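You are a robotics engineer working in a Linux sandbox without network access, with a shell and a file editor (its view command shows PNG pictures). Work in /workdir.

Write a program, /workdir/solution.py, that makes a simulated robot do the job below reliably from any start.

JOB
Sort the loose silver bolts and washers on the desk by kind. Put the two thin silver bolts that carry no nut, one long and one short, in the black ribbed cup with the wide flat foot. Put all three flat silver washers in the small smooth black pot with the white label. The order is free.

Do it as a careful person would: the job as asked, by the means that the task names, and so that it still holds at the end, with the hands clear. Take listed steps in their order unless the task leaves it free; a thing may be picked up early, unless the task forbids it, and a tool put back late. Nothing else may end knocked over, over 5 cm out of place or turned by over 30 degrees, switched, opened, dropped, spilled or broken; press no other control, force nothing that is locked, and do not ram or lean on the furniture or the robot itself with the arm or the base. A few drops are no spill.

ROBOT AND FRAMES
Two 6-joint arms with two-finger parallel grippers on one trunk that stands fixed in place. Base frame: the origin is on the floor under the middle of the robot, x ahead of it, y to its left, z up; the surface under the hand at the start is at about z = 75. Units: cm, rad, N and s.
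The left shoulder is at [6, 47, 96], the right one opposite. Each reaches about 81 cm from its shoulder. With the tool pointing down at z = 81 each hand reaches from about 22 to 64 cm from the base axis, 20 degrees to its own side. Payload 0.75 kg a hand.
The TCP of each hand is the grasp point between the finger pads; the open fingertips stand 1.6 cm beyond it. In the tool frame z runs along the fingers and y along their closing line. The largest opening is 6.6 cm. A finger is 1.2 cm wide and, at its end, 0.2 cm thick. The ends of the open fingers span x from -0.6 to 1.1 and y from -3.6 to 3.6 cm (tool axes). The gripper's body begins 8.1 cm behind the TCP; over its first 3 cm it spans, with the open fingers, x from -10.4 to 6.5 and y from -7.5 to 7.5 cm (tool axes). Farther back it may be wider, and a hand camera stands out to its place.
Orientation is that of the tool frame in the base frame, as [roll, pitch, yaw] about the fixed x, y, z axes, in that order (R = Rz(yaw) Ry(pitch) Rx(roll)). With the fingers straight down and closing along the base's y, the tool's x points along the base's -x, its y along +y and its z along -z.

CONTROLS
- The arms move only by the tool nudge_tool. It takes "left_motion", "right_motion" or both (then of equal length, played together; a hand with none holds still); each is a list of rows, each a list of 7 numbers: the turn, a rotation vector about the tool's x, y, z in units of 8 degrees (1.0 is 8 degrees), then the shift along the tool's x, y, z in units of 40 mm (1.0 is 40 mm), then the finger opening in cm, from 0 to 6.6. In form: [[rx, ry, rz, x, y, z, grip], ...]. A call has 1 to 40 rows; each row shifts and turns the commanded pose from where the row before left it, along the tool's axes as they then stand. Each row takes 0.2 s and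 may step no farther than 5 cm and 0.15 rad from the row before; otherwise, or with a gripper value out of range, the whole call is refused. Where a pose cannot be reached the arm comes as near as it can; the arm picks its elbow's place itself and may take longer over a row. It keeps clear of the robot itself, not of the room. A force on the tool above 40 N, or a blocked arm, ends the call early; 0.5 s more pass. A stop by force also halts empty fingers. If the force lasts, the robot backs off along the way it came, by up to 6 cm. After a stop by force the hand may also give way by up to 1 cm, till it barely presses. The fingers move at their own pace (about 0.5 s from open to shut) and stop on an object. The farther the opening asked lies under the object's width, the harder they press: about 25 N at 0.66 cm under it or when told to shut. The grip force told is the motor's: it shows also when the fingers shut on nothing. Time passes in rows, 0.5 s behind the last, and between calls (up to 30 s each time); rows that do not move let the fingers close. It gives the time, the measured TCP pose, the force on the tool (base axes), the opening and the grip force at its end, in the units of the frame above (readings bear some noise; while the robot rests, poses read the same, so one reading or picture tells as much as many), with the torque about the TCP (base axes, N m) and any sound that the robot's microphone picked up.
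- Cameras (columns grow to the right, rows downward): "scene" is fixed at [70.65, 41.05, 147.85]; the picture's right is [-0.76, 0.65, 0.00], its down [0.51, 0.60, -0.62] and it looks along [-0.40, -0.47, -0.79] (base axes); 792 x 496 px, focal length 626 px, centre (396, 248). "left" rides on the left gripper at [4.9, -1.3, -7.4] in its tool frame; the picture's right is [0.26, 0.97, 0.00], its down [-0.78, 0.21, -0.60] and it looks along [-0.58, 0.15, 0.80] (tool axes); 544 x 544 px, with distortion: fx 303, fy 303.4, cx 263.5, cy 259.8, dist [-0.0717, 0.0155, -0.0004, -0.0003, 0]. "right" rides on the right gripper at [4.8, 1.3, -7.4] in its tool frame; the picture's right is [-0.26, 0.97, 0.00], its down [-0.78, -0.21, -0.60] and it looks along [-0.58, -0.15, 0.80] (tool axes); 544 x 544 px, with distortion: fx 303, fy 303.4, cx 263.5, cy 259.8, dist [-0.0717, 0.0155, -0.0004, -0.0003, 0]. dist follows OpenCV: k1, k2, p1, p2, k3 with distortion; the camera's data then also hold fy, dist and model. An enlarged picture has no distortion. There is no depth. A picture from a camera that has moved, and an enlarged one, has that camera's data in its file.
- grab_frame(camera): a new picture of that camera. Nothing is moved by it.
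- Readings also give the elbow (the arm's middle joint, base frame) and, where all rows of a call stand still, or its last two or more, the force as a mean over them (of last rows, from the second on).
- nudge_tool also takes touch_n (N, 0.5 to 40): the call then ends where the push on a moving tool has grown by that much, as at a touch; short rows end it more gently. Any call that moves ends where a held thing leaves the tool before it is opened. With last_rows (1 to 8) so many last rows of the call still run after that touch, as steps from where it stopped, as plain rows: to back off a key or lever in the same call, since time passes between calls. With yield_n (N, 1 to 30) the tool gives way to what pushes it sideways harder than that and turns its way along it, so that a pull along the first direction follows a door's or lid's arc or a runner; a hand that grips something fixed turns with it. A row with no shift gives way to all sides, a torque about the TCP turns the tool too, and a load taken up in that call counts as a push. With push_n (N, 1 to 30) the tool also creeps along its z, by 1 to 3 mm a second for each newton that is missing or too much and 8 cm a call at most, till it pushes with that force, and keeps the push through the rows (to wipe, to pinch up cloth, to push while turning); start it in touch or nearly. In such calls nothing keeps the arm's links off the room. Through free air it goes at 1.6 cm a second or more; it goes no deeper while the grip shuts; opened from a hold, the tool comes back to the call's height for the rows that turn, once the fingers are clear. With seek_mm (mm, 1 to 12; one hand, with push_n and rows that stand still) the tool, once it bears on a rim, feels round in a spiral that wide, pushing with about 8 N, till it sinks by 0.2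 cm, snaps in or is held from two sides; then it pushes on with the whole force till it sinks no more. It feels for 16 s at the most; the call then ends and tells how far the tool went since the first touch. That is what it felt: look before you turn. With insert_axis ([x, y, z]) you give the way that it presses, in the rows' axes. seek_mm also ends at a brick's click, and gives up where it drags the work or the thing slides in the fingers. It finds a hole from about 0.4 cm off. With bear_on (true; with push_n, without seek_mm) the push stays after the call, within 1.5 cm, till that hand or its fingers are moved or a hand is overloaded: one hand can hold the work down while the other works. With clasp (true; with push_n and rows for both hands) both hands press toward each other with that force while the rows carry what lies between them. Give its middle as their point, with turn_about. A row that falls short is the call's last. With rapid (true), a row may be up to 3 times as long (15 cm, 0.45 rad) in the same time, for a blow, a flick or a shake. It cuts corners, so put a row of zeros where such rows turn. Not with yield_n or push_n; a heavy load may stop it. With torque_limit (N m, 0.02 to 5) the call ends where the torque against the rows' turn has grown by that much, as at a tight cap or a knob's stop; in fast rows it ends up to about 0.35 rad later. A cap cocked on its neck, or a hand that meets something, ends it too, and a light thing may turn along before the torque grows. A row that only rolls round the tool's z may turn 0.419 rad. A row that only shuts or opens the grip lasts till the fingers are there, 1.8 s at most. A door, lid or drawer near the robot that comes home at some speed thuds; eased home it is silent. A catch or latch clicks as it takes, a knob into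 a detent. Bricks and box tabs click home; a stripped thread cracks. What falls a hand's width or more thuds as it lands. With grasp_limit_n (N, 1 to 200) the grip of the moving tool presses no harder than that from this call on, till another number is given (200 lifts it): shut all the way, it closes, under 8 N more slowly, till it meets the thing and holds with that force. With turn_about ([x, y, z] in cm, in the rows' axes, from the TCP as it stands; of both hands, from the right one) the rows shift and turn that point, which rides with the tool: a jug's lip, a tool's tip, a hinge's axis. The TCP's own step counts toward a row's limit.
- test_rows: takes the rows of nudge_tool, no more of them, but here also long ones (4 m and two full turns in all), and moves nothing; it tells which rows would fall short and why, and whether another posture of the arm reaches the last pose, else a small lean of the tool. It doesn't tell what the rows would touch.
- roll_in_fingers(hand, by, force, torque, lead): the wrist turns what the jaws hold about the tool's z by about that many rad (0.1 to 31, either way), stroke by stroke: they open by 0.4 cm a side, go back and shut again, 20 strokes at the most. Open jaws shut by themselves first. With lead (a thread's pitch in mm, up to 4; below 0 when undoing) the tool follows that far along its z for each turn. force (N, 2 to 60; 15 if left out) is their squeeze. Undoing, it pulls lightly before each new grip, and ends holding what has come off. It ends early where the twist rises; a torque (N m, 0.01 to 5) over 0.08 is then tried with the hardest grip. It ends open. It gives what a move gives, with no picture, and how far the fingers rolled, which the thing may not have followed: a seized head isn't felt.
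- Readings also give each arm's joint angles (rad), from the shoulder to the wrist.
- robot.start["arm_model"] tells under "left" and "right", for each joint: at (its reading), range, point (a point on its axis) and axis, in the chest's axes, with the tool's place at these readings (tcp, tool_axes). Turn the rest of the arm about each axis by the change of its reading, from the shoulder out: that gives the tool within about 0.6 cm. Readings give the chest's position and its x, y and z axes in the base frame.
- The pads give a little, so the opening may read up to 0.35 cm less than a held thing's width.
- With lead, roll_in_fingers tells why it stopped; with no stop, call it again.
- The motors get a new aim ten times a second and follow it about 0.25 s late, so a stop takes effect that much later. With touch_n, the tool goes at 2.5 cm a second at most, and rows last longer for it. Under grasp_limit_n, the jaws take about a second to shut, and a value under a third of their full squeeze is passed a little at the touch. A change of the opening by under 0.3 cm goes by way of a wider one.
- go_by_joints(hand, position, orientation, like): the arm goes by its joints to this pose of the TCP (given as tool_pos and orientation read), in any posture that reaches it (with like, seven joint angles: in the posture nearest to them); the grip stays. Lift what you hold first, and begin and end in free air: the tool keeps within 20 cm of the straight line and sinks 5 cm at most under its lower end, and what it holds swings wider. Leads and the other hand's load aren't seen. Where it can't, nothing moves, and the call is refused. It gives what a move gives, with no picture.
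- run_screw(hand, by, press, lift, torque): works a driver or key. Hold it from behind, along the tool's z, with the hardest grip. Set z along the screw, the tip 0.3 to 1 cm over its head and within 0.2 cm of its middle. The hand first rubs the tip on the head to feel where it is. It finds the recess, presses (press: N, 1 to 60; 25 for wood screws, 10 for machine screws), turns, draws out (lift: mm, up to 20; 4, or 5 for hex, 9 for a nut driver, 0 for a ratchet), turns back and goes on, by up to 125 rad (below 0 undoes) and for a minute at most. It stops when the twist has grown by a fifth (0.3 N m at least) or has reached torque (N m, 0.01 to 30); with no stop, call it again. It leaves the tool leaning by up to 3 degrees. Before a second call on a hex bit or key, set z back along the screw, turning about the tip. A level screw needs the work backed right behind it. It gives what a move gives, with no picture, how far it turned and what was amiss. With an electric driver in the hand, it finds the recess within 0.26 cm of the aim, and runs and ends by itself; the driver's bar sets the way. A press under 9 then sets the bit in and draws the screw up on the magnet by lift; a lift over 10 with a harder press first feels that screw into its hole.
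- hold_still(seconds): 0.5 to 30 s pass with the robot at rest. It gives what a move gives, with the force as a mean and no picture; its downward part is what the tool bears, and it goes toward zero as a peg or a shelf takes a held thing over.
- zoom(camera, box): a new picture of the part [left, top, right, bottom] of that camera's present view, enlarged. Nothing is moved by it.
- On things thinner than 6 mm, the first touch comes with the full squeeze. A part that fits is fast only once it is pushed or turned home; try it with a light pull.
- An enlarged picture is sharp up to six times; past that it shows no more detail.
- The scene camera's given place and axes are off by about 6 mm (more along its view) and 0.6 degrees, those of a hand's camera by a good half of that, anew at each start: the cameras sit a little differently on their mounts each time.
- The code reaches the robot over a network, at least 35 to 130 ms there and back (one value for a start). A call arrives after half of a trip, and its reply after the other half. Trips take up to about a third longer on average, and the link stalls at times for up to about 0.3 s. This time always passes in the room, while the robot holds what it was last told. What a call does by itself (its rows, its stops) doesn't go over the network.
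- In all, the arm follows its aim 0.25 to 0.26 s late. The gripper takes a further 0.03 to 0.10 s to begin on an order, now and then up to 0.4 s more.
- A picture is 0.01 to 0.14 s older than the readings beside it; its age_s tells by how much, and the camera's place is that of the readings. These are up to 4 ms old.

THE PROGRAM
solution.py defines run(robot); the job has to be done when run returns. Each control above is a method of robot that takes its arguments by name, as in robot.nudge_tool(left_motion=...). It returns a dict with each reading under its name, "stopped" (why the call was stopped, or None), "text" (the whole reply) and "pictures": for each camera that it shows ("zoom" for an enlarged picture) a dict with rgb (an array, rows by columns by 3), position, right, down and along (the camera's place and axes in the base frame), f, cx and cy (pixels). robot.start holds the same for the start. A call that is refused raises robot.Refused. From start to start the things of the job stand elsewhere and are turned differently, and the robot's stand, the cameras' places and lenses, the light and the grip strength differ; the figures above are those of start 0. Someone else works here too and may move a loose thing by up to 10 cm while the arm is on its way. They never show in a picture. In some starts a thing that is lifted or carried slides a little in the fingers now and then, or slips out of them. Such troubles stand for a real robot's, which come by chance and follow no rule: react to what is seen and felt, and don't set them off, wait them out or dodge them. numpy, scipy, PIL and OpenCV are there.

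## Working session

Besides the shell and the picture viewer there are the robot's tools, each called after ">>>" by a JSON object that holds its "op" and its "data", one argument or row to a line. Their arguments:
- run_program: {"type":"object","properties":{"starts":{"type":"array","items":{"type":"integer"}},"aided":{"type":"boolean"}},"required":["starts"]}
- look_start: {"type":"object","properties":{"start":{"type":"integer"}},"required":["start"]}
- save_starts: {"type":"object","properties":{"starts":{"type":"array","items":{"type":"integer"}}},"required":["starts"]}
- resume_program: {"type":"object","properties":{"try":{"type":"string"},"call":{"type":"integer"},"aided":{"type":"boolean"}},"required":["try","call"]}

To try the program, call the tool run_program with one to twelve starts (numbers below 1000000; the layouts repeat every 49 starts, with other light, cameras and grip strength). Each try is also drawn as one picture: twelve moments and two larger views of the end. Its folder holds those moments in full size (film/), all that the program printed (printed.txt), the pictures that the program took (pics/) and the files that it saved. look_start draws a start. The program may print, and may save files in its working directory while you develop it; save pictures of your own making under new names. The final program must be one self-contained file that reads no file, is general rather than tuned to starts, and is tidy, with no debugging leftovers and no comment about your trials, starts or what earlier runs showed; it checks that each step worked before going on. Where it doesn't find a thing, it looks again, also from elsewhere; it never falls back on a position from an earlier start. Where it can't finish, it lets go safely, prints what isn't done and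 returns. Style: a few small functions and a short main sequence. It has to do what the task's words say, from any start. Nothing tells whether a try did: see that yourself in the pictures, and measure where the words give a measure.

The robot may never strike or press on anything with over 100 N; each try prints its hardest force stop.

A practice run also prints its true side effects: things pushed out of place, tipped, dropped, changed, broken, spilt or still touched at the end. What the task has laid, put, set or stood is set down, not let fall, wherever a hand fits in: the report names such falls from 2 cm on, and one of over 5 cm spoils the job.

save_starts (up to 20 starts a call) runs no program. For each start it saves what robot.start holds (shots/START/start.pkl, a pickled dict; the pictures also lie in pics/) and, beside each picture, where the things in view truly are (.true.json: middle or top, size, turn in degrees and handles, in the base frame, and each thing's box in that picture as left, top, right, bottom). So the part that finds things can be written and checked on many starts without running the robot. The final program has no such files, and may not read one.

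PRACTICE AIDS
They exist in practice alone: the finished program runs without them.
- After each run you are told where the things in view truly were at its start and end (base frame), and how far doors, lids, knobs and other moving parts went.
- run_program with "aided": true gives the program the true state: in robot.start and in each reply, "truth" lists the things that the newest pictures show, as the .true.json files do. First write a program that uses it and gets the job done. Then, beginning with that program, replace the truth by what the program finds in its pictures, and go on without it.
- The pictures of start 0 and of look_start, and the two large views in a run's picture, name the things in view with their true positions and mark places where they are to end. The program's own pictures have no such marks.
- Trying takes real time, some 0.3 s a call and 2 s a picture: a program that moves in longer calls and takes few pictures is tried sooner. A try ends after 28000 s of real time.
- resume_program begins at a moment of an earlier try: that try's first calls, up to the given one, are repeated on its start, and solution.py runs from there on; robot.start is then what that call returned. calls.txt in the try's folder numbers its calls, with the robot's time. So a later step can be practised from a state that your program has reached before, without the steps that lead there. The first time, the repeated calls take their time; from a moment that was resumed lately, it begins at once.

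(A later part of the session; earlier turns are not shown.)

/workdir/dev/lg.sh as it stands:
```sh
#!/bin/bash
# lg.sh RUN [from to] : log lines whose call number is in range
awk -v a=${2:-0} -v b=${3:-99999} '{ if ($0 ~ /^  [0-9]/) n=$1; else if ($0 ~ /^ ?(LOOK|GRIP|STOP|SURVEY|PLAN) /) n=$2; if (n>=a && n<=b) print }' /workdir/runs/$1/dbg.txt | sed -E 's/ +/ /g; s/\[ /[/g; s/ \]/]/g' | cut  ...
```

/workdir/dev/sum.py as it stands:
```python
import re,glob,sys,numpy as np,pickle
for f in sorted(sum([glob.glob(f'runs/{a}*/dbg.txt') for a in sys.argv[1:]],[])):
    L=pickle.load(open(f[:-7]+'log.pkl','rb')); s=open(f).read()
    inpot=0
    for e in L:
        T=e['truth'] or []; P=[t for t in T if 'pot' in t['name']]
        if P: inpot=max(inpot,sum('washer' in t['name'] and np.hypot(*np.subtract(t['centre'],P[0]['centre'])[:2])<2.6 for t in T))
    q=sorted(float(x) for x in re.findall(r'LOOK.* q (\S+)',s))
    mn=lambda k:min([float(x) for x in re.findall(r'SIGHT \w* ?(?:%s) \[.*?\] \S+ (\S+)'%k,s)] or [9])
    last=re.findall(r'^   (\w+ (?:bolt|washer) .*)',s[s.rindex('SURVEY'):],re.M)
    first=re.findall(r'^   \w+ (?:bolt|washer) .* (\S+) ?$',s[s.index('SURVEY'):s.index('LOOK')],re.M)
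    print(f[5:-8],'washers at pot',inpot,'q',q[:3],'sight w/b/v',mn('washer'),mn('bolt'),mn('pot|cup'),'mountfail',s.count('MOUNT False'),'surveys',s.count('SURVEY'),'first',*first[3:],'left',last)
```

>>> {"op": "run_program", "data": {
  "starts": [296,345,394,346,348,351,353,355,357,358],
  "aided": true
}}

```text
start 296: the program ran to its end; ended at 589 s after 328 calls; force stops 0; side effects: none; picture: runs/027_start296/film.png
truly, at the start (base frame, cm): long six-millimetre bolt middle [41.8, 11.2, 75.4], turned 10.0 degrees; ribbed end cap middle [49.1, 4.2, 76.2], turned 176.0 degrees; short six-millimetre bolt middle [22.5, 7.6, 75.4], turned -128.0 degrees; eight-millimetre washer middle [21.6, 2.5, 75.1], turned -142.0 degrees; small black pot middle [42.9, -19.1, 76.7], turned 109.0 degrees; six-millimetre washer middle [32.2, -1.0, 75.1], turned -102.0 degrees; six-millimetre washer middle [36.5, -11.8, 75.1], turned -96.0 degrees; yellow bolt middle [46.5, -29.0, 76.8], turned -78.0 degrees; yellow nut middle [46.5, -29.0, 76.4], turned -78.0 degrees; big silver bolt middle [50.0, -35.0, 77.1], turned -78.0 degrees; big silver nut middle [50.0, -35.0, 76.5], turned -78.0 degrees; medium spanner middle [58.0, -22.0, 75.4], turned -28.0 degrees; vented controller lid middle [50.9, 27.8, 78.4], turned -61.0 degrees; black controller box middle [51.6, 28.1, 76.6], turned -69.0 degrees; cross screwdriver middle [72.0, -20.0, 76.5], turned -90.0 degrees; green circuit board middle [58.0, -45.0, 76.0], turned -82.0 degrees
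truly, at the end (base frame, cm): long six-millimetre bolt middle [48.2, 3.7, 75.8], turned -49.0 degrees; ribbed end cap middle [49.1, 4.2, 76.2], turned 176.0 degrees; short six-millimetre bolt middle [49.0, 4.0, 75.8], turned -48.0 degrees; eight-millimetre washer middle [21.6, 2.5, 75.1], turned -142.0 degrees; small black pot middle [42.9, -19.0, 76.7], turned 110.0 degrees; six-millimetre washer middle [42.8, -19.1, 75.6], turned -69.0 degrees; yellow bolt middle [46.5, -29.0, 76.8], turned -78.0 degrees; yellow nut middle [46.5, -29.0, 76.4], turned -78.0 degrees; controller power button middle [47.8, 31.0, 76.8], slid to -0.0 (shut 0.0, open 0.2); vented controller lid middle [50.9, 27.8, 78.4], turned -61.0 degrees
truly, parts that move: controller power button slides from 0 (shut) to 2 (open) mm: -0 at the start, -0 to -0 on the way, -0 at the end
Looking again: the right arm stopped in row 16 (right hand): the held thing left the tool; the commanded pose is now the measured one
Looking again: the large washer is out of reach
Looking again: the large washer is out of reach
Not done: 1 of the parts for the pot not seen going in

start 345: the program ran to its end; ended at 642 s after 332 calls; force stops 0; side effects: none; picture: runs/027_start345/film.png
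truly, at the start (base frame, cm): long six-millimetre bolt middle [41.8, 11.2, 75.4], turned 10.0 degrees; ribbed end cap middle [49.1, 4.2, 76.2], turned 176.0 degrees; short six-millimetre bolt middle [22.5, 7.6, 75.4], turned -128.0 degrees; eight-millimetre washer middle [21.6, 2.5, 75.1], turned -142.0 degrees; small black pot middle [42.9, -19.1, 76.7], turned 109.0 degrees; six-millimetre washer middle [32.2, -1.0, 75.1], turned -102.0 degrees; six-millimetre washer middle [36.5, -11.8, 75.1], turned -96.0 degrees; vented controller lid middle [50.9, 27.8, 78.4], turned -61.0 degrees; black controller box middle [51.6, 28.1, 76.6], turned -69.0 degrees; yellow bolt middle [46.5, -29.0, 76.8], turned -78.0 degrees; yellow nut middle [46.5, -29.0, 76.4], turned -78.0 degrees; big silver bolt middle [50.0, -35.0, 77.1], turned -78.0 degrees; big silver nut middle [50.0, -35.0, 76.5], turned -78.0 degrees; medium spanner middle [58.0, -22.0, 75.4], turned -28.0 degrees; short five-millimetre bolt middle [45.2, 49.2, 75.3], turned -50.0 degrees; cross screwdriver middle [72.0, -20.0, 76.5], turned -90.0 degrees
truly, at the end (base frame, cm): long six-millimetre bolt middle [48.7, 4.6, 75.8], turned -48.0 degrees; ribbed end cap middle [49.1, 4.2, 76.2], turned 176.0 degrees; short six-millimetre bolt middle [49.9, 4.7, 75.8], turned -41.0 degrees; eight-millimetre washer middle [21.6, 2.5, 75.1], turned -142.0 degrees; small black pot middle [42.9, -19.1, 76.7], turned 109.0 degrees; six-millimetre washer middle [42.9, -19.1, 75.6], turned -71.0 degrees; yellow bolt middle [46.5, -29.0, 76.8], turned -78.0 degrees; yellow nut middle [46.5, -29.0, 76.4], turned -78.0 degrees; controller power button middle [47.8, 31.0, 76.8], slid to -0.0 (shut 0.0, open 0.2);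 vented controller lid middle [50.9, 27.8, 78.4], turned -61.0 degrees
truly, parts that move: controller power button slides from 0 (shut) to 2 (open) mm: -0 at the start, -0 to -0 on the way, -0 at the end; touch pad slides from 0 (shut) to 1 (open) mm: -0 at the start, -0 to -0 on the way, -0 at the end
Looking again: the large washer is out of reach
Looking again: the large washer is out of reach
Not done: 1 of the parts for the pot not seen going in

start 394: the program ran to its end; ended at 364 s after 185 calls; force stops 0; side effects: none; picture: runs/027_start394/film.png
truly, at the start (base frame, cm): long six-millimetre bolt middle [41.8, 11.2, 75.4], turned 10.0 degrees; ribbed end cap middle [49.1, 4.2, 76.2], turned 176.0 degrees; short six-millimetre bolt middle [22.5, 7.6, 75.4], turned -128.0 degrees; eight-millimetre washer middle [21.6, 2.5, 75.1], turned -142.0 degrees; small black pot middle [42.9, -19.1, 76.7], turned 109.0 degrees; six-millimetre washer middle [32.2, -1.0, 75.1], turned -102.0 degrees; six-millimetre washer middle [36.5, -11.8, 75.1], turned -96.0 degrees; yellow bolt middle [46.5, -29.0, 76.8], turned -78.0 degrees; yellow nut middle [46.5, -29.0, 76.4], turned -78.0 degrees; medium spanner middle [58.0, -22.0, 75.4], turned -28.0 degrees; big silver bolt middle [50.0, -35.0, 77.1], turned -78.0 degrees; big silver nut middle [50.0, -35.0, 76.5], turned -78.0 degrees; vented controller lid middle [50.9, 27.8, 78.4], turned -61.0 degrees; black controller box middle [51.6, 28.1, 76.6], turned -69.0 degrees; cross screwdriver middle [72.0, -20.0, 76.5], turned -90.0 degrees; green circuit board middle [58.0, -45.0, 76.0], turned -82.0 degrees
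truly, at the end (base frame, cm): long six-millimetre bolt middle [48.5, 4.4, 75.8], turned -58.0 degrees; ribbed end cap middle [49.1, 4.2, 76.2], turned 176.0 degrees; short six-millimetre bolt middle [49.7, 4.4, 75.8], turned -68.0 degrees; eight-millimetre washer middle [43.0, -19.1, 75.8], turned -97.0 degrees; small black pot middle [42.9, -19.1, 76.7], turned 109.0 degrees; yellow bolt middle [46.5, -29.0, 76.8], turned -78.0 degrees; yellow nut middle [46.5, -29.0, 76.4], turned -78.0 degrees; vented controller lid middle [50.9, 27.8, 78.4], turned -61.0 degrees; black controller box middle [51.6, 28.1, 76.6], turned -69.0 degrees

start 346: the program ran to its end; ended at 344 s after 184 calls; force stops 0; side effects: none; picture: runs/027_start346/film.png
truly, at the start (base frame, cm): long six-millimetre bolt middle [35.3, 15.2, 75.4], turned -102.0 degrees; ribbed end cap middle [50.7, 11.6, 76.2], turned 138.0 degrees; short six-millimetre bolt middle [29.4, 13.3, 75.4], turned 67.0 degrees; eight-millimetre washer middle [24.1, 11.4, 75.1], turned -64.0 degrees; small black pot middle [58.9, -0.4, 76.7], turned 41.0 degrees; six-millimetre washer middle [23.8, -5.0, 75.1], turned -71.0 degrees; six-millimetre washer middle [45.6, -9.3, 75.1], turned 39.0 degrees; yellow bolt middle [51.5, -19.0, 76.8], turned -78.0 degrees; yellow nut middle [51.5, -19.0, 76.4], turned -78.0 degrees; big silver bolt middle [55.0, -25.0, 77.1], turned -78.0 degrees; big silver nut middle [55.0, -25.0, 76.5], turned -78.0 degrees; vented controller lid middle [55.9, 37.8, 78.4], turned -61.0 degrees; medium spanner middle [63.0, -12.0, 75.4], turned -28.0 degrees; black controller box middle [56.6, 38.1, 76.6], turned -69.0 degrees
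truly, at the end (base frame, cm): long six-millimetre bolt middle [50.5, 12.3, 75.8], turned -40.0 degrees; ribbed end cap middle [50.7, 11.6, 76.2], turned 138.0 degrees; short six-millimetre bolt middle [51.0, 10.9, 75.8], turned 155.0 degrees; eight-millimetre washer middle [59.0, -0.2, 75.7], turned -153.0 degrees; small black pot middle [58.7, -0.6, 76.7], turned 41.0 degrees; six-millimetre washer middle [59.1, -0.2, 75.8], turned -31.0 degrees; yellow bolt middle [51.5, -19.0, 76.8], turned -78.0 degrees; yellow nut middle [51.5, -19.0, 76.4], turned -78.0 degrees
truly, parts that move: touch pad slides from 0 (shut) to 1 (open) mm: -0 at the start, -0 to -0 on the way, -0 at the end

start 348: the program ran to its end; ended at 331 s after 173 calls; force stops 0; side effects: none; picture: runs/027_start348/film.png
truly, at the start (base frame, cm): long six-millimetre bolt middle [46.0, 23.5, 75.4], turned 21.0 degrees; ribbed end cap middle [55.5, 6.7, 76.2], turned 26.0 degrees; short six-millimetre bolt middle [27.8, 17.8, 75.4], turned 118.0 degrees; eight-millimetre washer middle [36.3, -2.6, 75.1], turned 126.0 degrees; small black pot middle [50.3, -11.3, 76.7], turned -173.0 degrees; six-millimetre washer middle [28.0, -10.5, 75.1], turned -62.0 degrees; six-millimetre washer middle [38.8, -18.7, 75.1], turned 55.0 degrees; yellow bolt middle [51.5, -29.0, 76.8], turned -78.0 degrees; yellow nut middle [51.5, -29.0, 76.4], turned -78.0 degrees; big silver bolt middle [55.0, -35.0, 77.1], turned -78.0 degrees; big silver nut middle [55.0, -35.0, 76.5], turned -78.0 degrees; medium spanner middle [63.0, -22.0, 75.4], turned -28.0 degrees; green circuit board middle [63.0, -45.0, 76.0], turned -82.0 degrees; cross screwdriver middle [77.0, -20.0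, 76.5], turned -90.0 degrees
truly, at the end (base frame, cm): long six-millimetre bolt middle [55.7, 7.5, 75.8], turned -45.0 degrees; ribbed end cap middle [55.5, 6.8, 76.2], turned 26.0 degrees; short six-millimetre bolt middle [55.6, 6.5, 75.8], turned 128.0 degrees; eight-millimetre washer middle [50.2, -11.3, 75.7], turned 173.0 degrees; small black pot middle [50.3, -11.3, 76.7], turned -173.0 degrees; six-millimetre washer middle [50.4, -11.3, 75.8], turned -8.0 degrees; yellow bolt middle [51.5, -29.0, 76.8], turned -78.0 degrees; yellow nut middle [51.5, -29.0, 76.4], turned -78.0 degrees

start 351: the program ran to its end; ended at 633 s after 319 calls; force stops 0; side effects: none; picture: runs/027_start351/film.png
truly, at the start (base frame, cm): long six-millimetre bolt middle [40.0, 25.5, 75.4], turned 147.0 degrees; ribbed end cap middle [59.5, 18.8, 76.2], turned 19.0 degrees; short six-millimetre bolt middle [32.5, 15.1, 75.4], turned -89.0 degrees; eight-millimetre washer middle [36.0, 3.7, 75.1], turned 9.0 degrees; small black pot middle [52.3, 4.0, 76.7], turned 105.0 degrees; six-millimetre washer middle [28.5, -8.2, 75.1], turned -59.0 degrees; six-millimetre washer middle [44.2, -21.2, 75.1], turned 67.0 degrees; yellow bolt middle [56.5, -24.0, 76.8], turned -78.0 degrees; yellow nut middle [56.5, -24.0, 76.4], turned -78.0 degrees; vented controller lid middle [60.9, 32.8, 78.4], turned -61.0 degrees; black controller box middle [61.6, 33.1, 76.6], turned -69.0 degrees; big silver bolt middle [60.0, -30.0, 77.1], turned -78.0 degrees; big silver nut middle [60.0, -30.0, 76.5], turned -78.0 degrees; medium spanner middle [68.0, -17.0, 75.4], turned -28.0 degrees
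truly, at the end (base frame, cm): long six-millimetre bolt middle [60.1, 19.2, 75.8], turned 149.0 degrees; ribbed end cap middle [59.5, 18.8, 76.2], turned 19.0 degrees; short six-millimetre bolt middle [60.4, 18.1, 75.8], turned -27.0 degrees; eight-millimetre washer middle [52.0, 3.3, 75.6], turned -30.0 degrees; small black pot middle [51.8, 3.5, 76.7], turned 103.0 degrees; six-millimetre washer middle [52.1, 3.1, 75.8], turned -58.0 degrees; six-millimetre washer middle [52.4, 4.1, 75.5], turned 119.0 degrees
Looking again: the left arm stopped in row 7 (left hand): the held thing left the tool; the commanded pose is now the measured one
Looking again: the small washer is not in the fingers
Looking again: the left arm stopped in row 4 (left hand): the held thing left the tool; the commanded pose is now the measured one
Looking again: the left arm stopped in row 10 (left hand): the held thing left the tool; the commanded pose is now the measured one

start 353: the program ran to its end; ended at 393 s after 207 calls; force stops 0; side effects: none; picture: runs/027_start353/film.png
truly, at the start (base frame, cm): long six-millimetre bolt middle [39.1, 13.0, 75.4], turned -1.0 degrees; ribbed end cap middle [48.8, 3.7, 76.2], turned 170.0 degrees; short six-millimetre bolt middle [25.1, 11.6, 75.4], turned 44.0 degrees; eight-millimetre washer middle [35.7, 5.1, 75.1], turned -94.0 degrees; small black pot middle [59.5, 4.8, 76.7], turned 11.0 degrees; six-millimetre washer middle [25.6, -1.8, 75.1], turned -109.0 degrees; six-millimetre washer middle [37.4, -11.5, 75.1], turned -98.0 degrees; yellow bolt middle [51.5, -19.0, 76.8], turned -78.0 degrees; yellow nut middle [51.5, -19.0, 76.4], turned -78.0 degrees; big silver bolt middle [55.0, -25.0,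 77.1], turned -78.0 degrees; big silver nut middle [55.0, -25.0, 76.5], turned -78.0 degrees; medium spanner middle [63.0, -12.0, 75.4], turned -28.0 degrees; vented controller lid middle [55.9, 37.8, 78.4], turned -61.0 degrees; green circuit board middle [63.0, -35.0, 76.0], turned -82.0 degrees; black controller box middle [56.6, 38.1, 76.6], turned -69.0 degrees
truly, at the end (base frame, cm): long six-millimetre bolt middle [48.8, 4.0, 75.8], turned -46.0 degrees; ribbed end cap middle [48.8, 3.7, 76.2], turned 170.0 degrees; short six-millimetre bolt middle [47.1, 3.0, 75.8], turned 120.0 degrees; eight-millimetre washer middle [60.2, 4.1, 75.8], turned -145.0 degrees; small black pot middle [59.4, 4.7, 76.7], turned 11.0 degrees; yellow bolt middle [51.5, -19.0, 76.8], turned -78.0 degrees; yellow nut middle [51.5, -19.0, 76.4], turned -78.0 degrees
truly, parts that move: touch pad slides from 0 (shut) to 1 (open) mm: -0 at the start, -0 to -0 on the way, -0 at the end

start 355: the program ran to its end; ended at 523 s after 256 calls; force stops 0; side effects: none; picture: runs/027_start355/film.png
truly, at the start (base frame, cm): long six-millimetre bolt middle [38.8, 16.0, 75.4], turned -7.0 degrees; ribbed end cap middle [61.4, 13.4, 76.2], turned -24.0 degrees; short six-millimetre bolt middle [23.3, 11.4, 75.4], turned -82.0 degrees; eight-millimetre washer middle [30.5, 6.8, 75.1], turned 43.0 degrees; small black pot middle [47.7, 3.0, 76.7], turned -134.0 degrees; six-millimetre washer middle [31.5, -10.3, 75.1], turned 144.0 degrees; six-millimetre washer middle [42.6, -16.6, 75.1], turned -122.0 degrees; yellow bolt middle [51.5, -19.0, 76.8], turned -78.0 degrees; yellow nut middle [51.5, -19.0, 76.4], turned -78.0 degrees; big silver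 bolt middle [55.0, -25.0, 77.1], turned -78.0 degrees; big silver nut middle [55.0, -25.0, 76.5], turned -78.0 degrees; medium spanner middle [63.0, -12.0, 75.4], turned -28.0 degrees; vented controller lid middle [55.9, 37.8, 78.4], turned -61.0 degrees; black controller box middle [56.6, 38.1, 76.6], turned -69.0 degrees
truly, at the end (base frame, cm): long six-millimetre bolt middle [61.6, 14.2, 75.8], turned -67.0 degrees; ribbed end cap middle [61.4, 13.4, 76.2], turned -24.0 degrees; short six-millimetre bolt middle [61.0, 12.8, 75.8], turned -69.0 degrees; eight-millimetre washer middle [48.1, 2.6, 75.5], turned 0.0 degrees; small black pot middle [47.6, 3.0, 76.7], turned -135.0 degrees; six-millimetre washer middle [48.5, 4.0, 75.8], turned -82.0 degrees; yellow bolt middle [51.5, -19.0, 76.8], turned -78.0 degrees; yellow nut middle [51.5, -19.0, 76.4], turned -78.0 degrees
truly, parts that move: touch pad slides from 0 (shut) to 1 (open) mm: -0 at the start, -0 to -0 on the way, -0 at the end
Looking again: the right arm stopped in row 13 (right hand): the held thing left the tool; the commanded pose is now the measured one
Looking again: what looked like a short bolt is something else
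Not done: 1 of the parts for the pot not seen going in

start 357: the program ran to its end; ended at 452 s after 230 calls; force stops 0; side effects: none; picture: runs/027_start357/film.png
truly, at the start (base frame, cm): long six-millimetre bolt middle [48.7, 18.6, 75.4], turned -160.0 degrees; ribbed end cap middle [56.0, -6.9, 76.2], turned 8.0 degrees; short six-millimetre bolt middle [40.3, 4.5, 75.4], turned 154.0 degrees; eight-millimetre washer middle [32.3, 0.2, 75.1], turned 56.0 degrees; small black pot middle [54.4, -15.8, 76.7], turned -160.0 degrees; six-millimetre washer middle [40.4, -5.8, 75.1], turned -100.0 degrees; six-millimetre washer middle [48.1, -20.6, 75.1], turned -82.0 degrees; yellow bolt middle [56.5, -29.0, 76.8], turned -78.0 degrees; yellow nut middle [56.5, -29.0, 76.4], turned -78.0 degrees; big silver bolt middle [60.0, -35.0, 77.1], turned -78.0 degrees; big silver nut middle [60.0, -35.0, 76.5], turned -78.0 degrees; medium spanner middle [68.0, -22.0, 75.4], turned -28.0 degrees
truly, at the end (base frame, cm): long six-millimetre bolt middle [56.7, -7.2, 75.8], turned 178.0 degrees; ribbed end cap middle [56.0, -6.9, 76.2], turned 8.0 degrees; short six-millimetre bolt middle [55.7, -6.1, 75.8], turned -176.0 degrees; eight-millimetre washer middle [54.6, -15.9, 75.7], turned 78.0 degrees; small black pot middle [54.4, -15.8, 76.7], turned -160.0 degrees; six-millimetre washer middle [54.4, -15.7, 75.8], turned -76.0 degrees

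start 358: the program ran to its end; ended at 325 s after 171 calls; force stops 0; side effects: none; picture: runs/027_start358/film.png
truly, at the start (base frame, cm): long six-millimetre bolt middle [42.7, 25.8, 75.4], turned 87.0 degrees; ribbed end cap middle [48.7, 12.3, 76.2], turned 106.0 degrees; short six-millimetre bolt middle [28.4, 14.5, 75.4], turned 13.0 degrees; eight-millimetre washer middle [27.0, 0.4, 75.1], turned -151.0 degrees; small black pot middle [52.8, -3.7, 76.7], turned -51.0 degrees; six-millimetre washer middle [34.7, -12.6, 75.1], turned 92.0 degrees; six-millimetre washer middle [44.0, -16.7, 75.1], turned 88.0 degrees; vented controller lid middle [55.9, 27.8, 78.4], turned -61.0 degrees; black controller box middle [56.6, 28.1, 76.6], turned -69.0 degrees; yellow bolt middle [51.5, -29.0, 76.8], turned -78.0 degrees; yellow nut middle [51.5, -29.0, 76.4], turned -78.0 degrees; short five-millimetre bolt middle [50.2, 49.1, 75.3], turned -50.0 degrees; big silver bolt middle [55.0, -35.0, 77.1], turned -78.0 degrees; big silver nut middle [55.0, -35.0, 76.5], turned -78.0 degrees; medium spanner middle [63.0, -22.0, 75.4], turned -28.0 degrees
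truly, at the end (base frame, cm): long six-millimetre bolt middle [49.0, 12.0, 75.8], turned 143.0 degrees; ribbed end cap middle [48.7, 12.3, 76.2], turned 106.0 degrees; short six-millimetre bolt middle [49.5, 13.6, 75.8], turned -49.0 degrees; eight-millimetre washer middle [52.7, -3.7, 75.7], turned -119.0 degrees; small black pot middle [52.3, -4.0, 76.7], turned -51.0 degrees; six-millimetre washer middle [52.9, -3.5, 75.8], turned 117.0 degrees
truly, parts that move: controller power button slides from 0 (shut) to 2 (open) mm: -0 at the start, -0 to -0 on the way, -0 at the end
```

```bash
cd /workdir && ls runs | tail -15 && python3 dev/sum.py 027 2>&1 | tail -40
```

```text
026_start264
026_start296
026_start297
026_start299
026_start301
027_start296
027_start345
027_start346
027_start348
027_start351
027_start353
027_start355
027_start357
027_start358
027_start394
027_start296 washers at pot 2 q [0.37, 0.39, 0.55] sight w/b/v 0.66 0.48 0.59 mountfail 0 surveys 5 first 0.73 0.60 left ['large washer [21.69  3.28 75.  ] 0 0.71 ']
027_start345 washers at pot 2 q [0.44, 0.45, 0.45] sight w/b/v 0.72 0.51 0.63 mountfail 0 surveys 6 first 0.67 0.61 0.86 0.85 0.81 0.65 0.61 left ['large washer [21.15  1.99 75.  ] 0 0.74 ']
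027_start346 washers at pot 3 q [0.68, 0.68, 0.69] sight w/b/v 0.57 0.52 0.62 mountfail 0 surveys 2 first 0.70 0.66 left []
027_start348 washers at pot 3 q [0.66, 0.67, 0.7] sight w/b/v 0.84 0.59 0.69 mountfail 0 surveys 2 first 0.73 0.64 left []
027_start351 washers at pot 3 q [0.76, 0.78, 0.81] sight w/b/v 0.74 0.57 0.61 mountfail 0 surveys 6 first 0.65 0.62 left []
027_start353 washers at pot 3 q [0.67, 0.71, 0.73] sight w/b/v 0.76 0.63 0.58 mountfail 0 surveys 2 first 0.76 0.65 left []
027_start355 washers at pot 3 q [0.66, 0.68, 0.68] sight w/b/v 0.59 0.55 0.6 mountfail 0 surveys 5 first 0.77 0.49 left []
027_start357 washers at pot 3 q [0.72, 0.73, 0.73] sight w/b/v 0.59 0.54 0.61 mountfail 0 surveys 2 first 0.75 0.59 left []
027_start358 washers at pot 3 q [0.73, 0.75, 0.75] sight w/b/v 0.67 0.58 0.57 mountfail 0 surveys 2 first 0.75 0.64 left []
027_start394 washers at pot 3 q [0.84, 0.85, 0.85] sight w/b/v 0.54 0.56 0.62 mountfail 0 surveys 2 first 0.72 0.64 left []
```

```bash
cd /workdir && cat src/p4.py
```

```text
# ---------------------------------------------------------------- finding the things

def scene_tiles(robot, whole):
    """Enlarged, overlapping parts of the scene camera's view that show the work area."""
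    size = np.rint(0.4 * whole.size)
    for where in product((0, 0.5, 1), repeat=2):
        corner = np.rint((whole.size - size) * where)
        samples = corner + size * list(product((0.2, 0.5, 0.8), repeat=2))
        if within(WORK_AREA, whole.on_desk(whole.rays(samples))).any():
            box = np.r_[corner, corner + size].astype(int).tolist()
            yield View(robot.zoom(camera="scene", box=box)["pictures"]["zoom"])


def tour(arms):
    """Views of the whole work area from the hands' cameras."""
    views = []
    for arm in arms:
        arm.grip(6.5)
        for x, y in product((21, 36, 51), (6, 16, 26)):
            arm.move(arm.posture(np.array([x, y * arm.outward, DESK + 14])))
            views.append(arm.look())
        arm.park()
    return views


def survey(robot, desk, hand_views):
    """The things that show to the scene camera and in the given views."""
    whole = View(robot.grab_frame(camera="scene")["pictures"]["scene"])
    tiles = list(scene_tiles(robot, whole))
    for tile in tiles:
        desk.add(tile)
    vessels = find_vessels([whole])
    if hand_views and len(vessels) < len(VESSELS):
        vessels = find_vessels(hand_views + [whole])
    return vessels + find_small(tiles + hand_views, vessels)


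def sight_part(view, part, fit):
    """The part as a hand's camera now sees it, or as last seen if something black is in the way."""
    seen = fit(view, part, 0.8)
    if seen.score > 0.32 and apart(seen.place, part.place) < 1.4:
        return seen
    if view.blackness(bodies(part)) > 0.15:
        return part
    raise Unfit(f"the {part.kind} is not where it was seen")


def inspect(view, part, others):
    """The part from close by; a doubtful find must lie alone there and be no upright bolt."""
    seen = sight_part(view, part, identify)
    if margin(part) < CLEAR:
        upright = best(refit(view, Thing(kind, seen.place), 2) for kind in POSTS)
        view.hide([piece for thing in others if margin(thing) > 0.1 for piece in bodies(thing)], 10)
        if seen.score < max(0.39, upright.score - 0.18) or not alone(view, seen):
            raise Unfit(f"what looked like a {part.kind} is something else")
    return seen


def sight_vessel(arm, vessel):
    """The vessel as the hand's camera now sees it."""
    seen = refit(arm.look(), vessel, 3)
    if seen.score < 0.34 or apart(seen.place, vessel.place) > 2:
        raise Trouble(f"the {vessel.kind} is not where it was seen")
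    return seen


# ---------------------------------------------------------------- planning

WIDTH = {"small washer": 1.8, "large washer": 2.4, "short bolt": 0.6, "long bolt": 0.6}
MOUTH = 2.6  # inner radius of the vessels


def lean(pose):
    return np.arccos(min(-pose[2, 2], 1))


def room(points, things):
    """The least gap between the points and the sides of those things that reach up to them."""
    gaps = [apart(points[points[:, 2] < DESK + height + 0.5], thing.place) - radius
            for thing in things for radius, height in [extent(thing.kind)]]
    return np.concatenate(gaps + [[np.inf]]).min()


def finger_edges(pose, opening):
    return transform(pose, np.vstack([np.vstack(fingers(opening, length)) for length in np.arange(0.2, 7, 0.2)]))


def grasp_pose(arm, part, twist, tilt):
    """The pose with the open fingertips on the desk on either side of the part."""
    pose = arm.posture(part.place + [0, 0, CARRY], twist, tilt)
    tips = np.vstack(fingers(WIDTH[part.kind] + 1.2, 0)) @ pose[:3, :3].T
    skid = turn([0, 0, arm.bearing(part.place)]) @ [0.15, 0, 0]  # of a hand that presses on the desk
    pose = shifted(at_height(pose, -tips[:, 2].min()), -skid)
    if part.kind in BOLTS:
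        return shifted(pose, turn([0, 0, part.yaw]) @ [0.2, 0, 0])  # clear of the head
    return shifted(pose, 0.8 * pose[2, 0] * pose[:3, 0] * [1, 1, 0])  # the tips' low end grips


def rank_grasps(arm, part, others):
    """This arm's grasps of the part as (awkwardness, twist, tilt), the handiest first."""
    def cost(twist, tilt):
        pose = grasp_pose(arm, part, twist, tilt)
        closing = pose[:3, 1]
        if part.kind in BOLTS:
            skew = 2 * abs(closing[2]) + 15 * (closing @ turn([0, 0, part.yaw])[:, 0]) ** 2
        else:
            skew = 10 * abs(closing[2]) + 0.1 * abs(closing[0])  # level, and along the desk's edge
        crowding = max(0.7 - room(finger_edges(pose, WIDTH[part.kind] + 1.2), others), 0)
        return lean(pose) + skew + crowding + 0.03 * abs(twist)

    tilts = (0, 0.12, 0.24, 0.36) if part.place[0] < 30 else (0,)
    return sorted((cost(*turns), *turns) for turns in product(np.radians(np.arange(-100, 101, 5)), tilts))


def plan_grasp(arm, part, others):
    """The twist and tilt of the handiest grasp that keeps the hand clear of the trunk."""
    for _, twist, tilt in rank_grasps(arm, part, others)[:40]:
        if arm.reaches(shifted(grasp_pose(arm, part, twist, tilt), [-0.8, 0, -1])):
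            return twist, tilt
    raise Unfit(f"the {part.kind} is out of reach")


def plan_release(arm, part, vessel, opening):
    """The lowest pose in the vessel at which the opened fingers clear its rim."""
    rim, middle = extent(vessel.kind)[1], arm.posture(vessel.place + [0, 0, CARRY])
    ahead = turn([0, 0, arm.bearing(vessel.place)])[:, 0]
    for height in np.arange(min(1.4 + extent(part.kind)[0] * np.sin(lean(middle)), rim - 0.2), rim, 0.1):
        for shift in (0, 0.2, 0.4, 0.6):
            pose = shifted(at_height(middle, height), shift * ahead)
            edges = finger_edges(pose, opening)
            if apart(edges[edges[:, 2] < DESK + rim + 0.1], vessel.place).max() < MOUTH - 0.4:
                return pose
    return pose


def plan_way(arm, goal, others):
    """A place to pass on the way to the goal, so that the load goes over nothing tall."""
    start, end = arm.tip[:3, 3], goal[:3, 3]
    aside = np.cross(end - start, [0, 0, 1]) / (apart(end, start) + 1)
    tall = [thing for thing in others if thing.kind not in HOME]

    def merit(via):
        track = np.vstack([np.linspace(start, via), np.linspace(via, end)]) * [1, 1, 0]
        return min(room(track[15:-15], tall), 2.5) - 20 * max(lean(arm.posture(via)) - lean(goal) - 0.1, 0)

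    return max(((start + end) / 2 + step * aside for step in (0, 3, -3, 6, -6, 9, -9)), key=merit)


def free_place(desk, others):
    """A bare spot of the desk that both arms reach."""
    places = [np.array([x, y, DESK]) for x, y in product((34, 37, 40), (0, 3, -3, 6, -6))]
    return max(places, key=lambda place: min(room(place[None], others), 5) + 5 * desk.bare(place) - 0.2 * abs(place[1]))


def choose_arms(arms, part, vessel, others):
    """The arm to pick the part up, and the arm to put it in its vessel."""
    picks = {arm: rank_grasps(arm, part, others)[0][0] for arm in arms}
    puts = {arm: lean(arm.posture(vessel.place + [0, 0, CARRY])) for arm in arms}
    return min(product(arms, arms), key=lambda pair: 2 * picks[pair[0]] ** 2 + 2 * puts[pair[1]] ** 4
               + 0.4 * (pair[0] is not pair[1]))


# ---------------------------------------------------------------- handling

def check_hold(arm):
    kind = arm.load[0].kind
    if not max(WIDTH[kind] - 0.6, 0.2) < arm.width < WIDTH[kind] + 0.6:
        raise Trouble(f"the {kind} is not in the fingers")


def pick(arm, part, others):
    """Close in on the part, looking again on the way down, then grip and lift it."""
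    arm.other.park()
    arm.grip(WIDTH[part.kind] + 1.2)
    arm.move(at_height(grasp_pose(arm, part, *plan_grasp(arm, part, others)), TRAVEL))
    rough = inspect(arm.look(), part, others)
    twist, tilt = plan_grasp(arm, rough, others)
    arm.settle(shifted(grasp_pose(arm, rough, twist, tilt), [0, 0, 2]), 0.4)
    part = sight_part(arm.look(), rough, refit)
    pose = grasp_pose(arm, part, twist + part.yaw - rough.yaw, tilt)
    arm.settle(shifted(pose, [0, 0, 0.7]), 0.25)
    arm.touch_down(pose)
    arm.load = part, pose
    arm.grip(WIDTH[part.kind] - 0.4)  # a hard first touch would shoot the part out
    arm.grip(0)
    check_hold(arm)
    arm.settle(at_height(pose, CARRY), 0.4)
    check_hold(arm)


def carry(arm, goal, others):
    arm.settle(arm.posture(plan_way(arm, goal, others)), 0.4)
    arm.settle(goal, 0.4)


def release(arm, opening):
    """Open the fingers, narrow them so that they can't wedge in a vessel, and draw them back."""
    arm.grip(opening)
    arm.grip(max(arm.width - 0.35, 0))
    if arm.width > arm.opening + 0.25:
        raise Trouble(f"the {arm.load[0].kind} is still in the fingers")
    arm.load = None
    arm.move(shifted(arm.tip, -1.5 * arm.tip[:3, 2]))
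    arm.rise()


def put_in(arm, vessel, others):
    """Carry the held part over the vessel, lower it in and let go."""
    part, rim = arm.load[0], extent(vessel.kind)[1]
    opening = WIDTH[part.kind] + (0.9 if part.kind in BOLTS else 0.35)
    pose = plan_release(arm, part, vessel, opening)
    clear = rim + 0.8 + (extent(part.kind)[0] + 1) * np.sin(lean(pose))
    carry(arm, at_height(pose, max(clear, CARRY)), others)
    pose = plan_release(arm, part, sight_vessel(arm, vessel), opening)
    arm.settle(at_height(pose, (clear + rim) / 2 + 0.1), 0.2)
    arm.settle(pose, 0.25)
    check_hold(arm)
    release(arm, opening)


def set_down(arm, place, others):
    """Lay the held part on the desk at that place, the way it lay before."""
    part, grasp = arm.load
    swing = arm.bearing(place) - arm.bearing(part.place)
    pose = offset(grasp, np.r_[0, 0, swing, place - part.place])
    if arm.tip[2, 3] > pose[2, 3] + 0.8:
        arm.move(at_height(arm.tip, CARRY))
        carry(arm, at_height(pose, CARRY), others)
        arm.look()
        arm.settle(shifted(pose, [0, 0, 0.4]), 0.25)
    release(arm, np.clip(arm.width, WIDTH[part.kind], 4) + 1.2)
    return part._replace(place=place, yaw=part.yaw + swing)


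def clear_hands(arms, things):
    """Put whatever may be between the fingers back where it lay, and park."""
    for arm in arms:
        if arm.load:
            set_down(arm, arm.load[0].place, things)
        arm.park()


def sort_part(arms, part, things):
    """Bring one part to its vessel, handing it over by way of the desk if one arm can't."""
    vessel = next(thing for thing in things if thing.kind == HOME[part.kind])
    others = [thing for thing in things if thing is not part]
    first, last = choose_arms(arms, part, vessel, others)
    pick(first, part, others)
    if last is not first:
        pick(last, set_down(first, free_place(first.desk, others), others), others)
    put_in(last, vessel, [thing for thing in others if thing is not vessel])


# ---------------------------------------------------------------- the job

class Job:
    """The things as last seen, what is still to be sorted, and where attempts came to nothing."""

    def __init__(self, robot):
        self.robot, self.desk = robot, DeskMap()
        self.arms = [Arm(robot, side, self.desk) for side in ("left", "right")]
        self.arms[1].other, self.arms[0].other = self.arms
        self.things, self.missing, self.failures = [], Counter(pot=3, cup=2), []

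    def tries(self, part):
        return sum(count for place, count in self.failures if apart(place, part.place) < 1.5)

    def next_part(self):
        """The surest loose part whose vessel is in sight, or None."""
        kinds = {thing.kind for thing in self.things}
        parts = [part for part in self.things if HOME.get(part.kind) in kinds and self.tries(part) < TRIES
                 and (self.missing[HOME[part.kind]] > 0 or margin(part) > 0.12)]
        return max(parts, key=lambda part: margin(part) - 0.05 * self.tries(part), default=None)

    def look_around(self):
        """See where the things are now; False if no loose part is left."""
        clear_hands(self.arms, self.things)
        for arm in self.arms:
            arm.calibrate()
        self.things = survey(self.robot, self.desk, [])
        if +self.missing and not self.next_part():
            self.things = survey(self.robot, self.desk, tour(self.arms))
        return self.next_part() is not None

    def sort_parts(self):
        while part := self.next_part():
            try:
                sort_part(self.arms, part, self.things)
            except Trouble as trouble:
                self.failures.append((part.place, 2 if isinstance(trouble, Unfit) else 1))
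                raise
            self.missing[HOME[part.kind]] -= 1
            self.things = [thing for thing in self.things if thing is not part]

    def finish(self):
        """Leave the hands empty and clear, and tell what is not done."""
        for _ in range(TRIES):
            with suppress(Trouble, self.robot.Refused):
                clear_hands(self.arms, self.things)
                break
        for vessel, count in (+self.missing).items():
            print(f"Not done: {count} of the parts for the {vessel} not seen going in")


def run(robot):
    job = Job(robot)
    for _ in range(ROUNDS):
        try:
            if not job.look_around():
                break
            job.sort_parts()
        except (Trouble, robot.Refused) as trouble:
            print(f"Looking again: {trouble}")
    job.finish()
```

```bash
cd /workdir && cat src/p3.py; cat build.sh; cat dev/inc.sh
```

```text
# ---------------------------------------------------------------- arms

TIP = frame(np.eye(3), [0.36, 0, 1.6])  # the point between the fingertips, from the TCP
DOWN = np.diag([-1.0, 1.0, -1.0])
HAND_LENGTH, WRIST_REACH = 21.6, 56.2
TRAVEL, CARRY = 7.5, 4.3  # fingertip heights over the desk: empty, and with a part
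# How far friction and weight keep each joint from its command: turning down, turning up.
USUAL_LAG = np.array([[-0.005, -0.028, 0, -0.010, -0.004, -0.005, -0.003],
                      [0.005, 0.011, 0, 0.003, 0.004, 0.005, 0.003]])


class Trouble(Exception):
    """A step did not work."""


class Unfit(Trouble):
    """There was no part to be picked up at a place."""


def shifted(pose, shift):
    return offset(pose, np.r_[0, 0, 0, shift])


def at_height(pose, height):
    return shifted(pose, [0, 0, DESK + height - pose[2, 3]])


class Chain:
    """An arm's geometry."""

    def __init__(self, start, side):
        model = start["arm_model"][side]
        self.axes, self.points, self.zero = (np.array(model[key]) for key in ("axis", "point", "at"))
        self.chest = frame(np.transpose(start["chest axes"]), start["chest position"])
        self.end = frame(Rotation.from_matrix(np.transpose(model["tool_axes"])).as_matrix(), model["tcp"]) @ TIP
        self.shoulder = transform(self.chest, self.points[1])

    def pose(self, joints):
        """The fingertips' pose at these joint angles, and how it changes with each of them."""
        pose, lines = self.chest, []
        for axis, point, angle in zip(self.axes, self.points, joints - self.zero):
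            lines.append((pose[:3, :3] @ axis, transform(pose, point)))
            spin = turn(angle * axis)
            pose = pose @ frame(spin, point - spin @ point)
        pose = pose @ self.end
        return pose, np.transpose([np.r_[axis, np.cross(axis, pose[:3, 3] - point)] for axis, point in lines])

    def solve(self, goal, joints):
        """The joint angles for a goal near the pose of the given ones."""
        for _ in range(3):
            pose, slopes = self.pose(joints)
            joints = joints + np.linalg.lstsq(slopes, between(pose, goal), rcond=None)[0].clip(-0.2, 0.2)
        return joints


class Arm:
    """One arm. Poses are those of the point between the fingertips."""

    def __init__(self, robot, side, desk):
        self.robot, self.side, self.desk = robot, side, desk
        self.chain = Chain(robot.start, side)
        self.outward = np.sign(self.chain.shoulder[1])
        self.restart(robot.start)
        self.opening, self.lag, self.ways = 4.0, USUAL_LAG.copy(), np.zeros(7, int)
        self.bias = np.zeros(6)  # from the read pose to the true one
        self.felt = 0.0  # how much lower the fingertips have proved to be than the pictures tell
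        self.mount = np.linalg.inv(self.reading) @ View(robot.start["pictures"][side]).pose
        self.calibrated = False
        self.rest = self._resting_pose(View(robot.start["pictures"]["scene"]).eye)
        self.load = None  # the part held, and the pose in which it was gripped
        self.other = None

    @property
    def tip(self):
        return offset(self.reading, self.bias)

    def _resting_pose(self, eye):
        """A pose high up in which the hand hides little of the desk from that eye."""
        sights = np.array([[x, y, DESK] for x, y in product(range(22, 63, 5), range(-30, 31, 5))]) - eye
        sights /= np.linalg.norm(sights, axis=-1, keepdims=True)

        def cost(place):
            hand = place + np.outer((5, 14, 23), (0, 0, 1)) - eye
            hidden = (np.linalg.norm(np.cross(hand[:, None], sights), axis=-1) < 8).any(0)
            return hidden.mean() + 0.002 * abs(place[1])

        place = min((np.array([x, y * self.outward, DESK + 27]) for x, y in ((17, 20), (36, 50), (30, 63))), key=cost)
        return frame(turn([0, 0, 0.42 * self.bearing(place)]) @ DOWN, place)

    def _read(self, reply):
        self.joints, self.width = np.array(reply[f"{self.side}_joint angles"]), reply[f"{self.side}_grip_width"]
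        self.reading = self.chain.pose(self.joints)[0]

    def restart(self, reply):
        """Take the measured pose as the commanded one, as the robot does at a stop."""
        self._read(reply)
        self.command, self.lead = self.joints, np.zeros(7)

    def _motion(self, poses):
        tools = [pose @ np.linalg.inv(TIP) for pose in [self.chain.pose(self.command)[0]] + poses]
        steps = [between(np.eye(4), np.linalg.inv(before) @ after) for before, after in zip(tools, tools[1:])]
        rows = [np.r_[np.degrees(step[:3]) / 8, step[3:] / 4, self.opening].tolist() for step in steps]
        return {f"{self.side}_motion": rows}

    def _play(self, commands):
        motion = self._motion([self.chain.pose(joints)[0] for joints in commands])
        reply = self.robot.nudge_tool(**motion, grasp_limit_n=12)
        self._read(reply)
        self.command = commands[-1]
        if reply["stopped"]:
            self.restart(reply)
            self.other.restart(reply)
            raise Trouble(f"the {self.side} arm {reply['stopped']}")

    def reaches(self, goal):
        return "short" not in self.robot.test_rows(**self._motion([offset(goal, -self.bias)]))["text"]

    def move(self, goal):
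        """Ease straight to the goal, leading each joint by its lag."""
        change = between(self.reading, offset(goal, -self.bias))
        count = int(max(20 * np.linalg.norm(change[:3]), 0.7 * np.linalg.norm(change[3:]))) + 3
        stages = np.r_[0, 1e-5, 2e-5, np.sin(np.linspace(0, np.pi / 2, count)[1:]) ** 2]
        joints, commands = self.joints, []
        for stage, gain in zip(stages[1:], np.diff(stages)):
            before, joints = joints, self.chain.solve(offset(self.reading, stage * change), joints)
            self.ways = np.where(np.abs(joints - before) > 0.002 * gain, joints > before, self.ways)
            self.lead = np.choose(self.ways, self.lag).clip(self.lead - 0.015, self.lead + 0.015)
            commands.append(joints + self.lead)
        for first in range(0, len(commands), 40):
            self._play(commands[first:first + 40])

    def settle(self, goal, tolerance):
        """Move to the goal until it is met, learning the joints' lag from each miss."""
        for slack in 0.4 * np.linspace(0, 1, 8) ** 2:
            self.move(goal)
            shares = np.array([0.65 - 0.45 * self.ways, 0.2 + 0.45 * self.ways])
            self.lag += shares * (self.command - self.joints - self.lead)
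            self.lag = self.lag.clip(USUAL_LAG - 0.045, USUAL_LAG + 0.045)
            if np.linalg.norm(between(self.tip, goal)[3:]) < tolerance + slack:
                return
        raise Trouble(f"the {self.side} hand fell short")

    def touch_down(self, goal):
        """Sink at the goal until the desk holds the fingertips back, note their height, and ease off."""
        for depth in np.arange(-0.25, 1.9, 0.15):
            self.move(shifted(goal, [0, 0, -depth]))
            if depth > 0.1 and self.tip[2, 3] > goal[2, 3] - depth + 0.45:
                felt = np.clip(self.felt + self.tip[2, 3] - goal[2, 3], -0.3, 0.7)
                self.bias[5], self.felt = self.bias[5] + self.felt - felt, felt
                eased = shifted(self.chain.pose(self.command)[0], [0, 0, 0.6])
                return self._play([self.chain.solve(eased, self.command)])
        raise Trouble(f"the {self.side} hand did not feel the desk")

    def grip(self, opening):
        self.opening = opening
        self._play([self.command] * 6)

    def bearing(self, place):
        return np.arctan2(*(place - self.chain.shoulder)[1::-1])

    def posture(self, place, twist=0.0, tilt=0.0):
        """The most upright pose in reach at the place, twisted about the fingers and tilted off the trunk."""
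        facing = turn([0, tilt, 0]) @ turn([0, 0, self.bearing(place)])
        for angle in np.arange(0, 1.2, 0.01):
            pose = frame(facing @ turn([0, -angle, 0]) @ turn([0, 0, twist]) @ DOWN, place)
            wrist = transform(offset(pose, -self.bias), np.array([0, 0, -HAND_LENGTH]))
            if np.linalg.norm(wrist - self.chain.shoulder) < WRIST_REACH:
                break
        return pose

    def calibrate(self):
        """Learn how the camera sits on the hand, with the fingertips seen against the desk."""
        for x, y in ((38, 15), (38, 25), (46, 20), (32, 15)):
            if not self.calibrated:
                self.grip(4.0)
                self.move(self.posture(np.array([x, y * self.outward, DESK + 18])))
                picture = self.robot.zoom(camera=self.side, box=[126, 70, 398, 342])["pictures"]["zoom"]
                self.mount, self.calibrated = measure_mount(picture, self.mount, self.width)
                self.park()

    def look(self):
        """A picture from the hand. Where it fits the desk's map, it also corrects the hand's pose."""
        picture = self.robot.grab_frame(camera=self.side)["pictures"][self.side]
        view = HandView(picture, self.tip, self.mount, self.width)
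        if self.desk.locate(view):
            self.bias = between(self.reading, shifted(view.tip, [0, 0, -self.felt]))
            self.desk.add(view)
        return view

    def rise(self):
        if self.tip[2, 3] < DESK + TRAVEL - 1:
            self.move(at_height(self.tip, TRAVEL))

    def park(self):
        self.rise()
        if apart(self.reading[:3, 3], self.rest[:3, 3]) > 4:
            self.move(offset(self.rest, self.bias))
#!/bin/bash
cd /workdir
cat src/p1.py src/p2.py src/p3.py src/p4.py > dev/sol.py
if [ "$1" = final ]; then cp dev/sol.py solution.py; else cat dev/sol.py src/dbg.py > solution.py; fi
[ "$1" = spy ] && echo "SPY = True" >> solution.py
python3 -c "import solution" && wc -l solution.py
#!/bin/bash
# inc.sh RUN pattern before after
dev/lg.sh $1 | grep -m${5:-1} -B${3:-10} -A${4:-3} "$2" | sed -E 's/ lag [^F]*F/ F/; s/\(the readings.*//' | cut -c1-150
```

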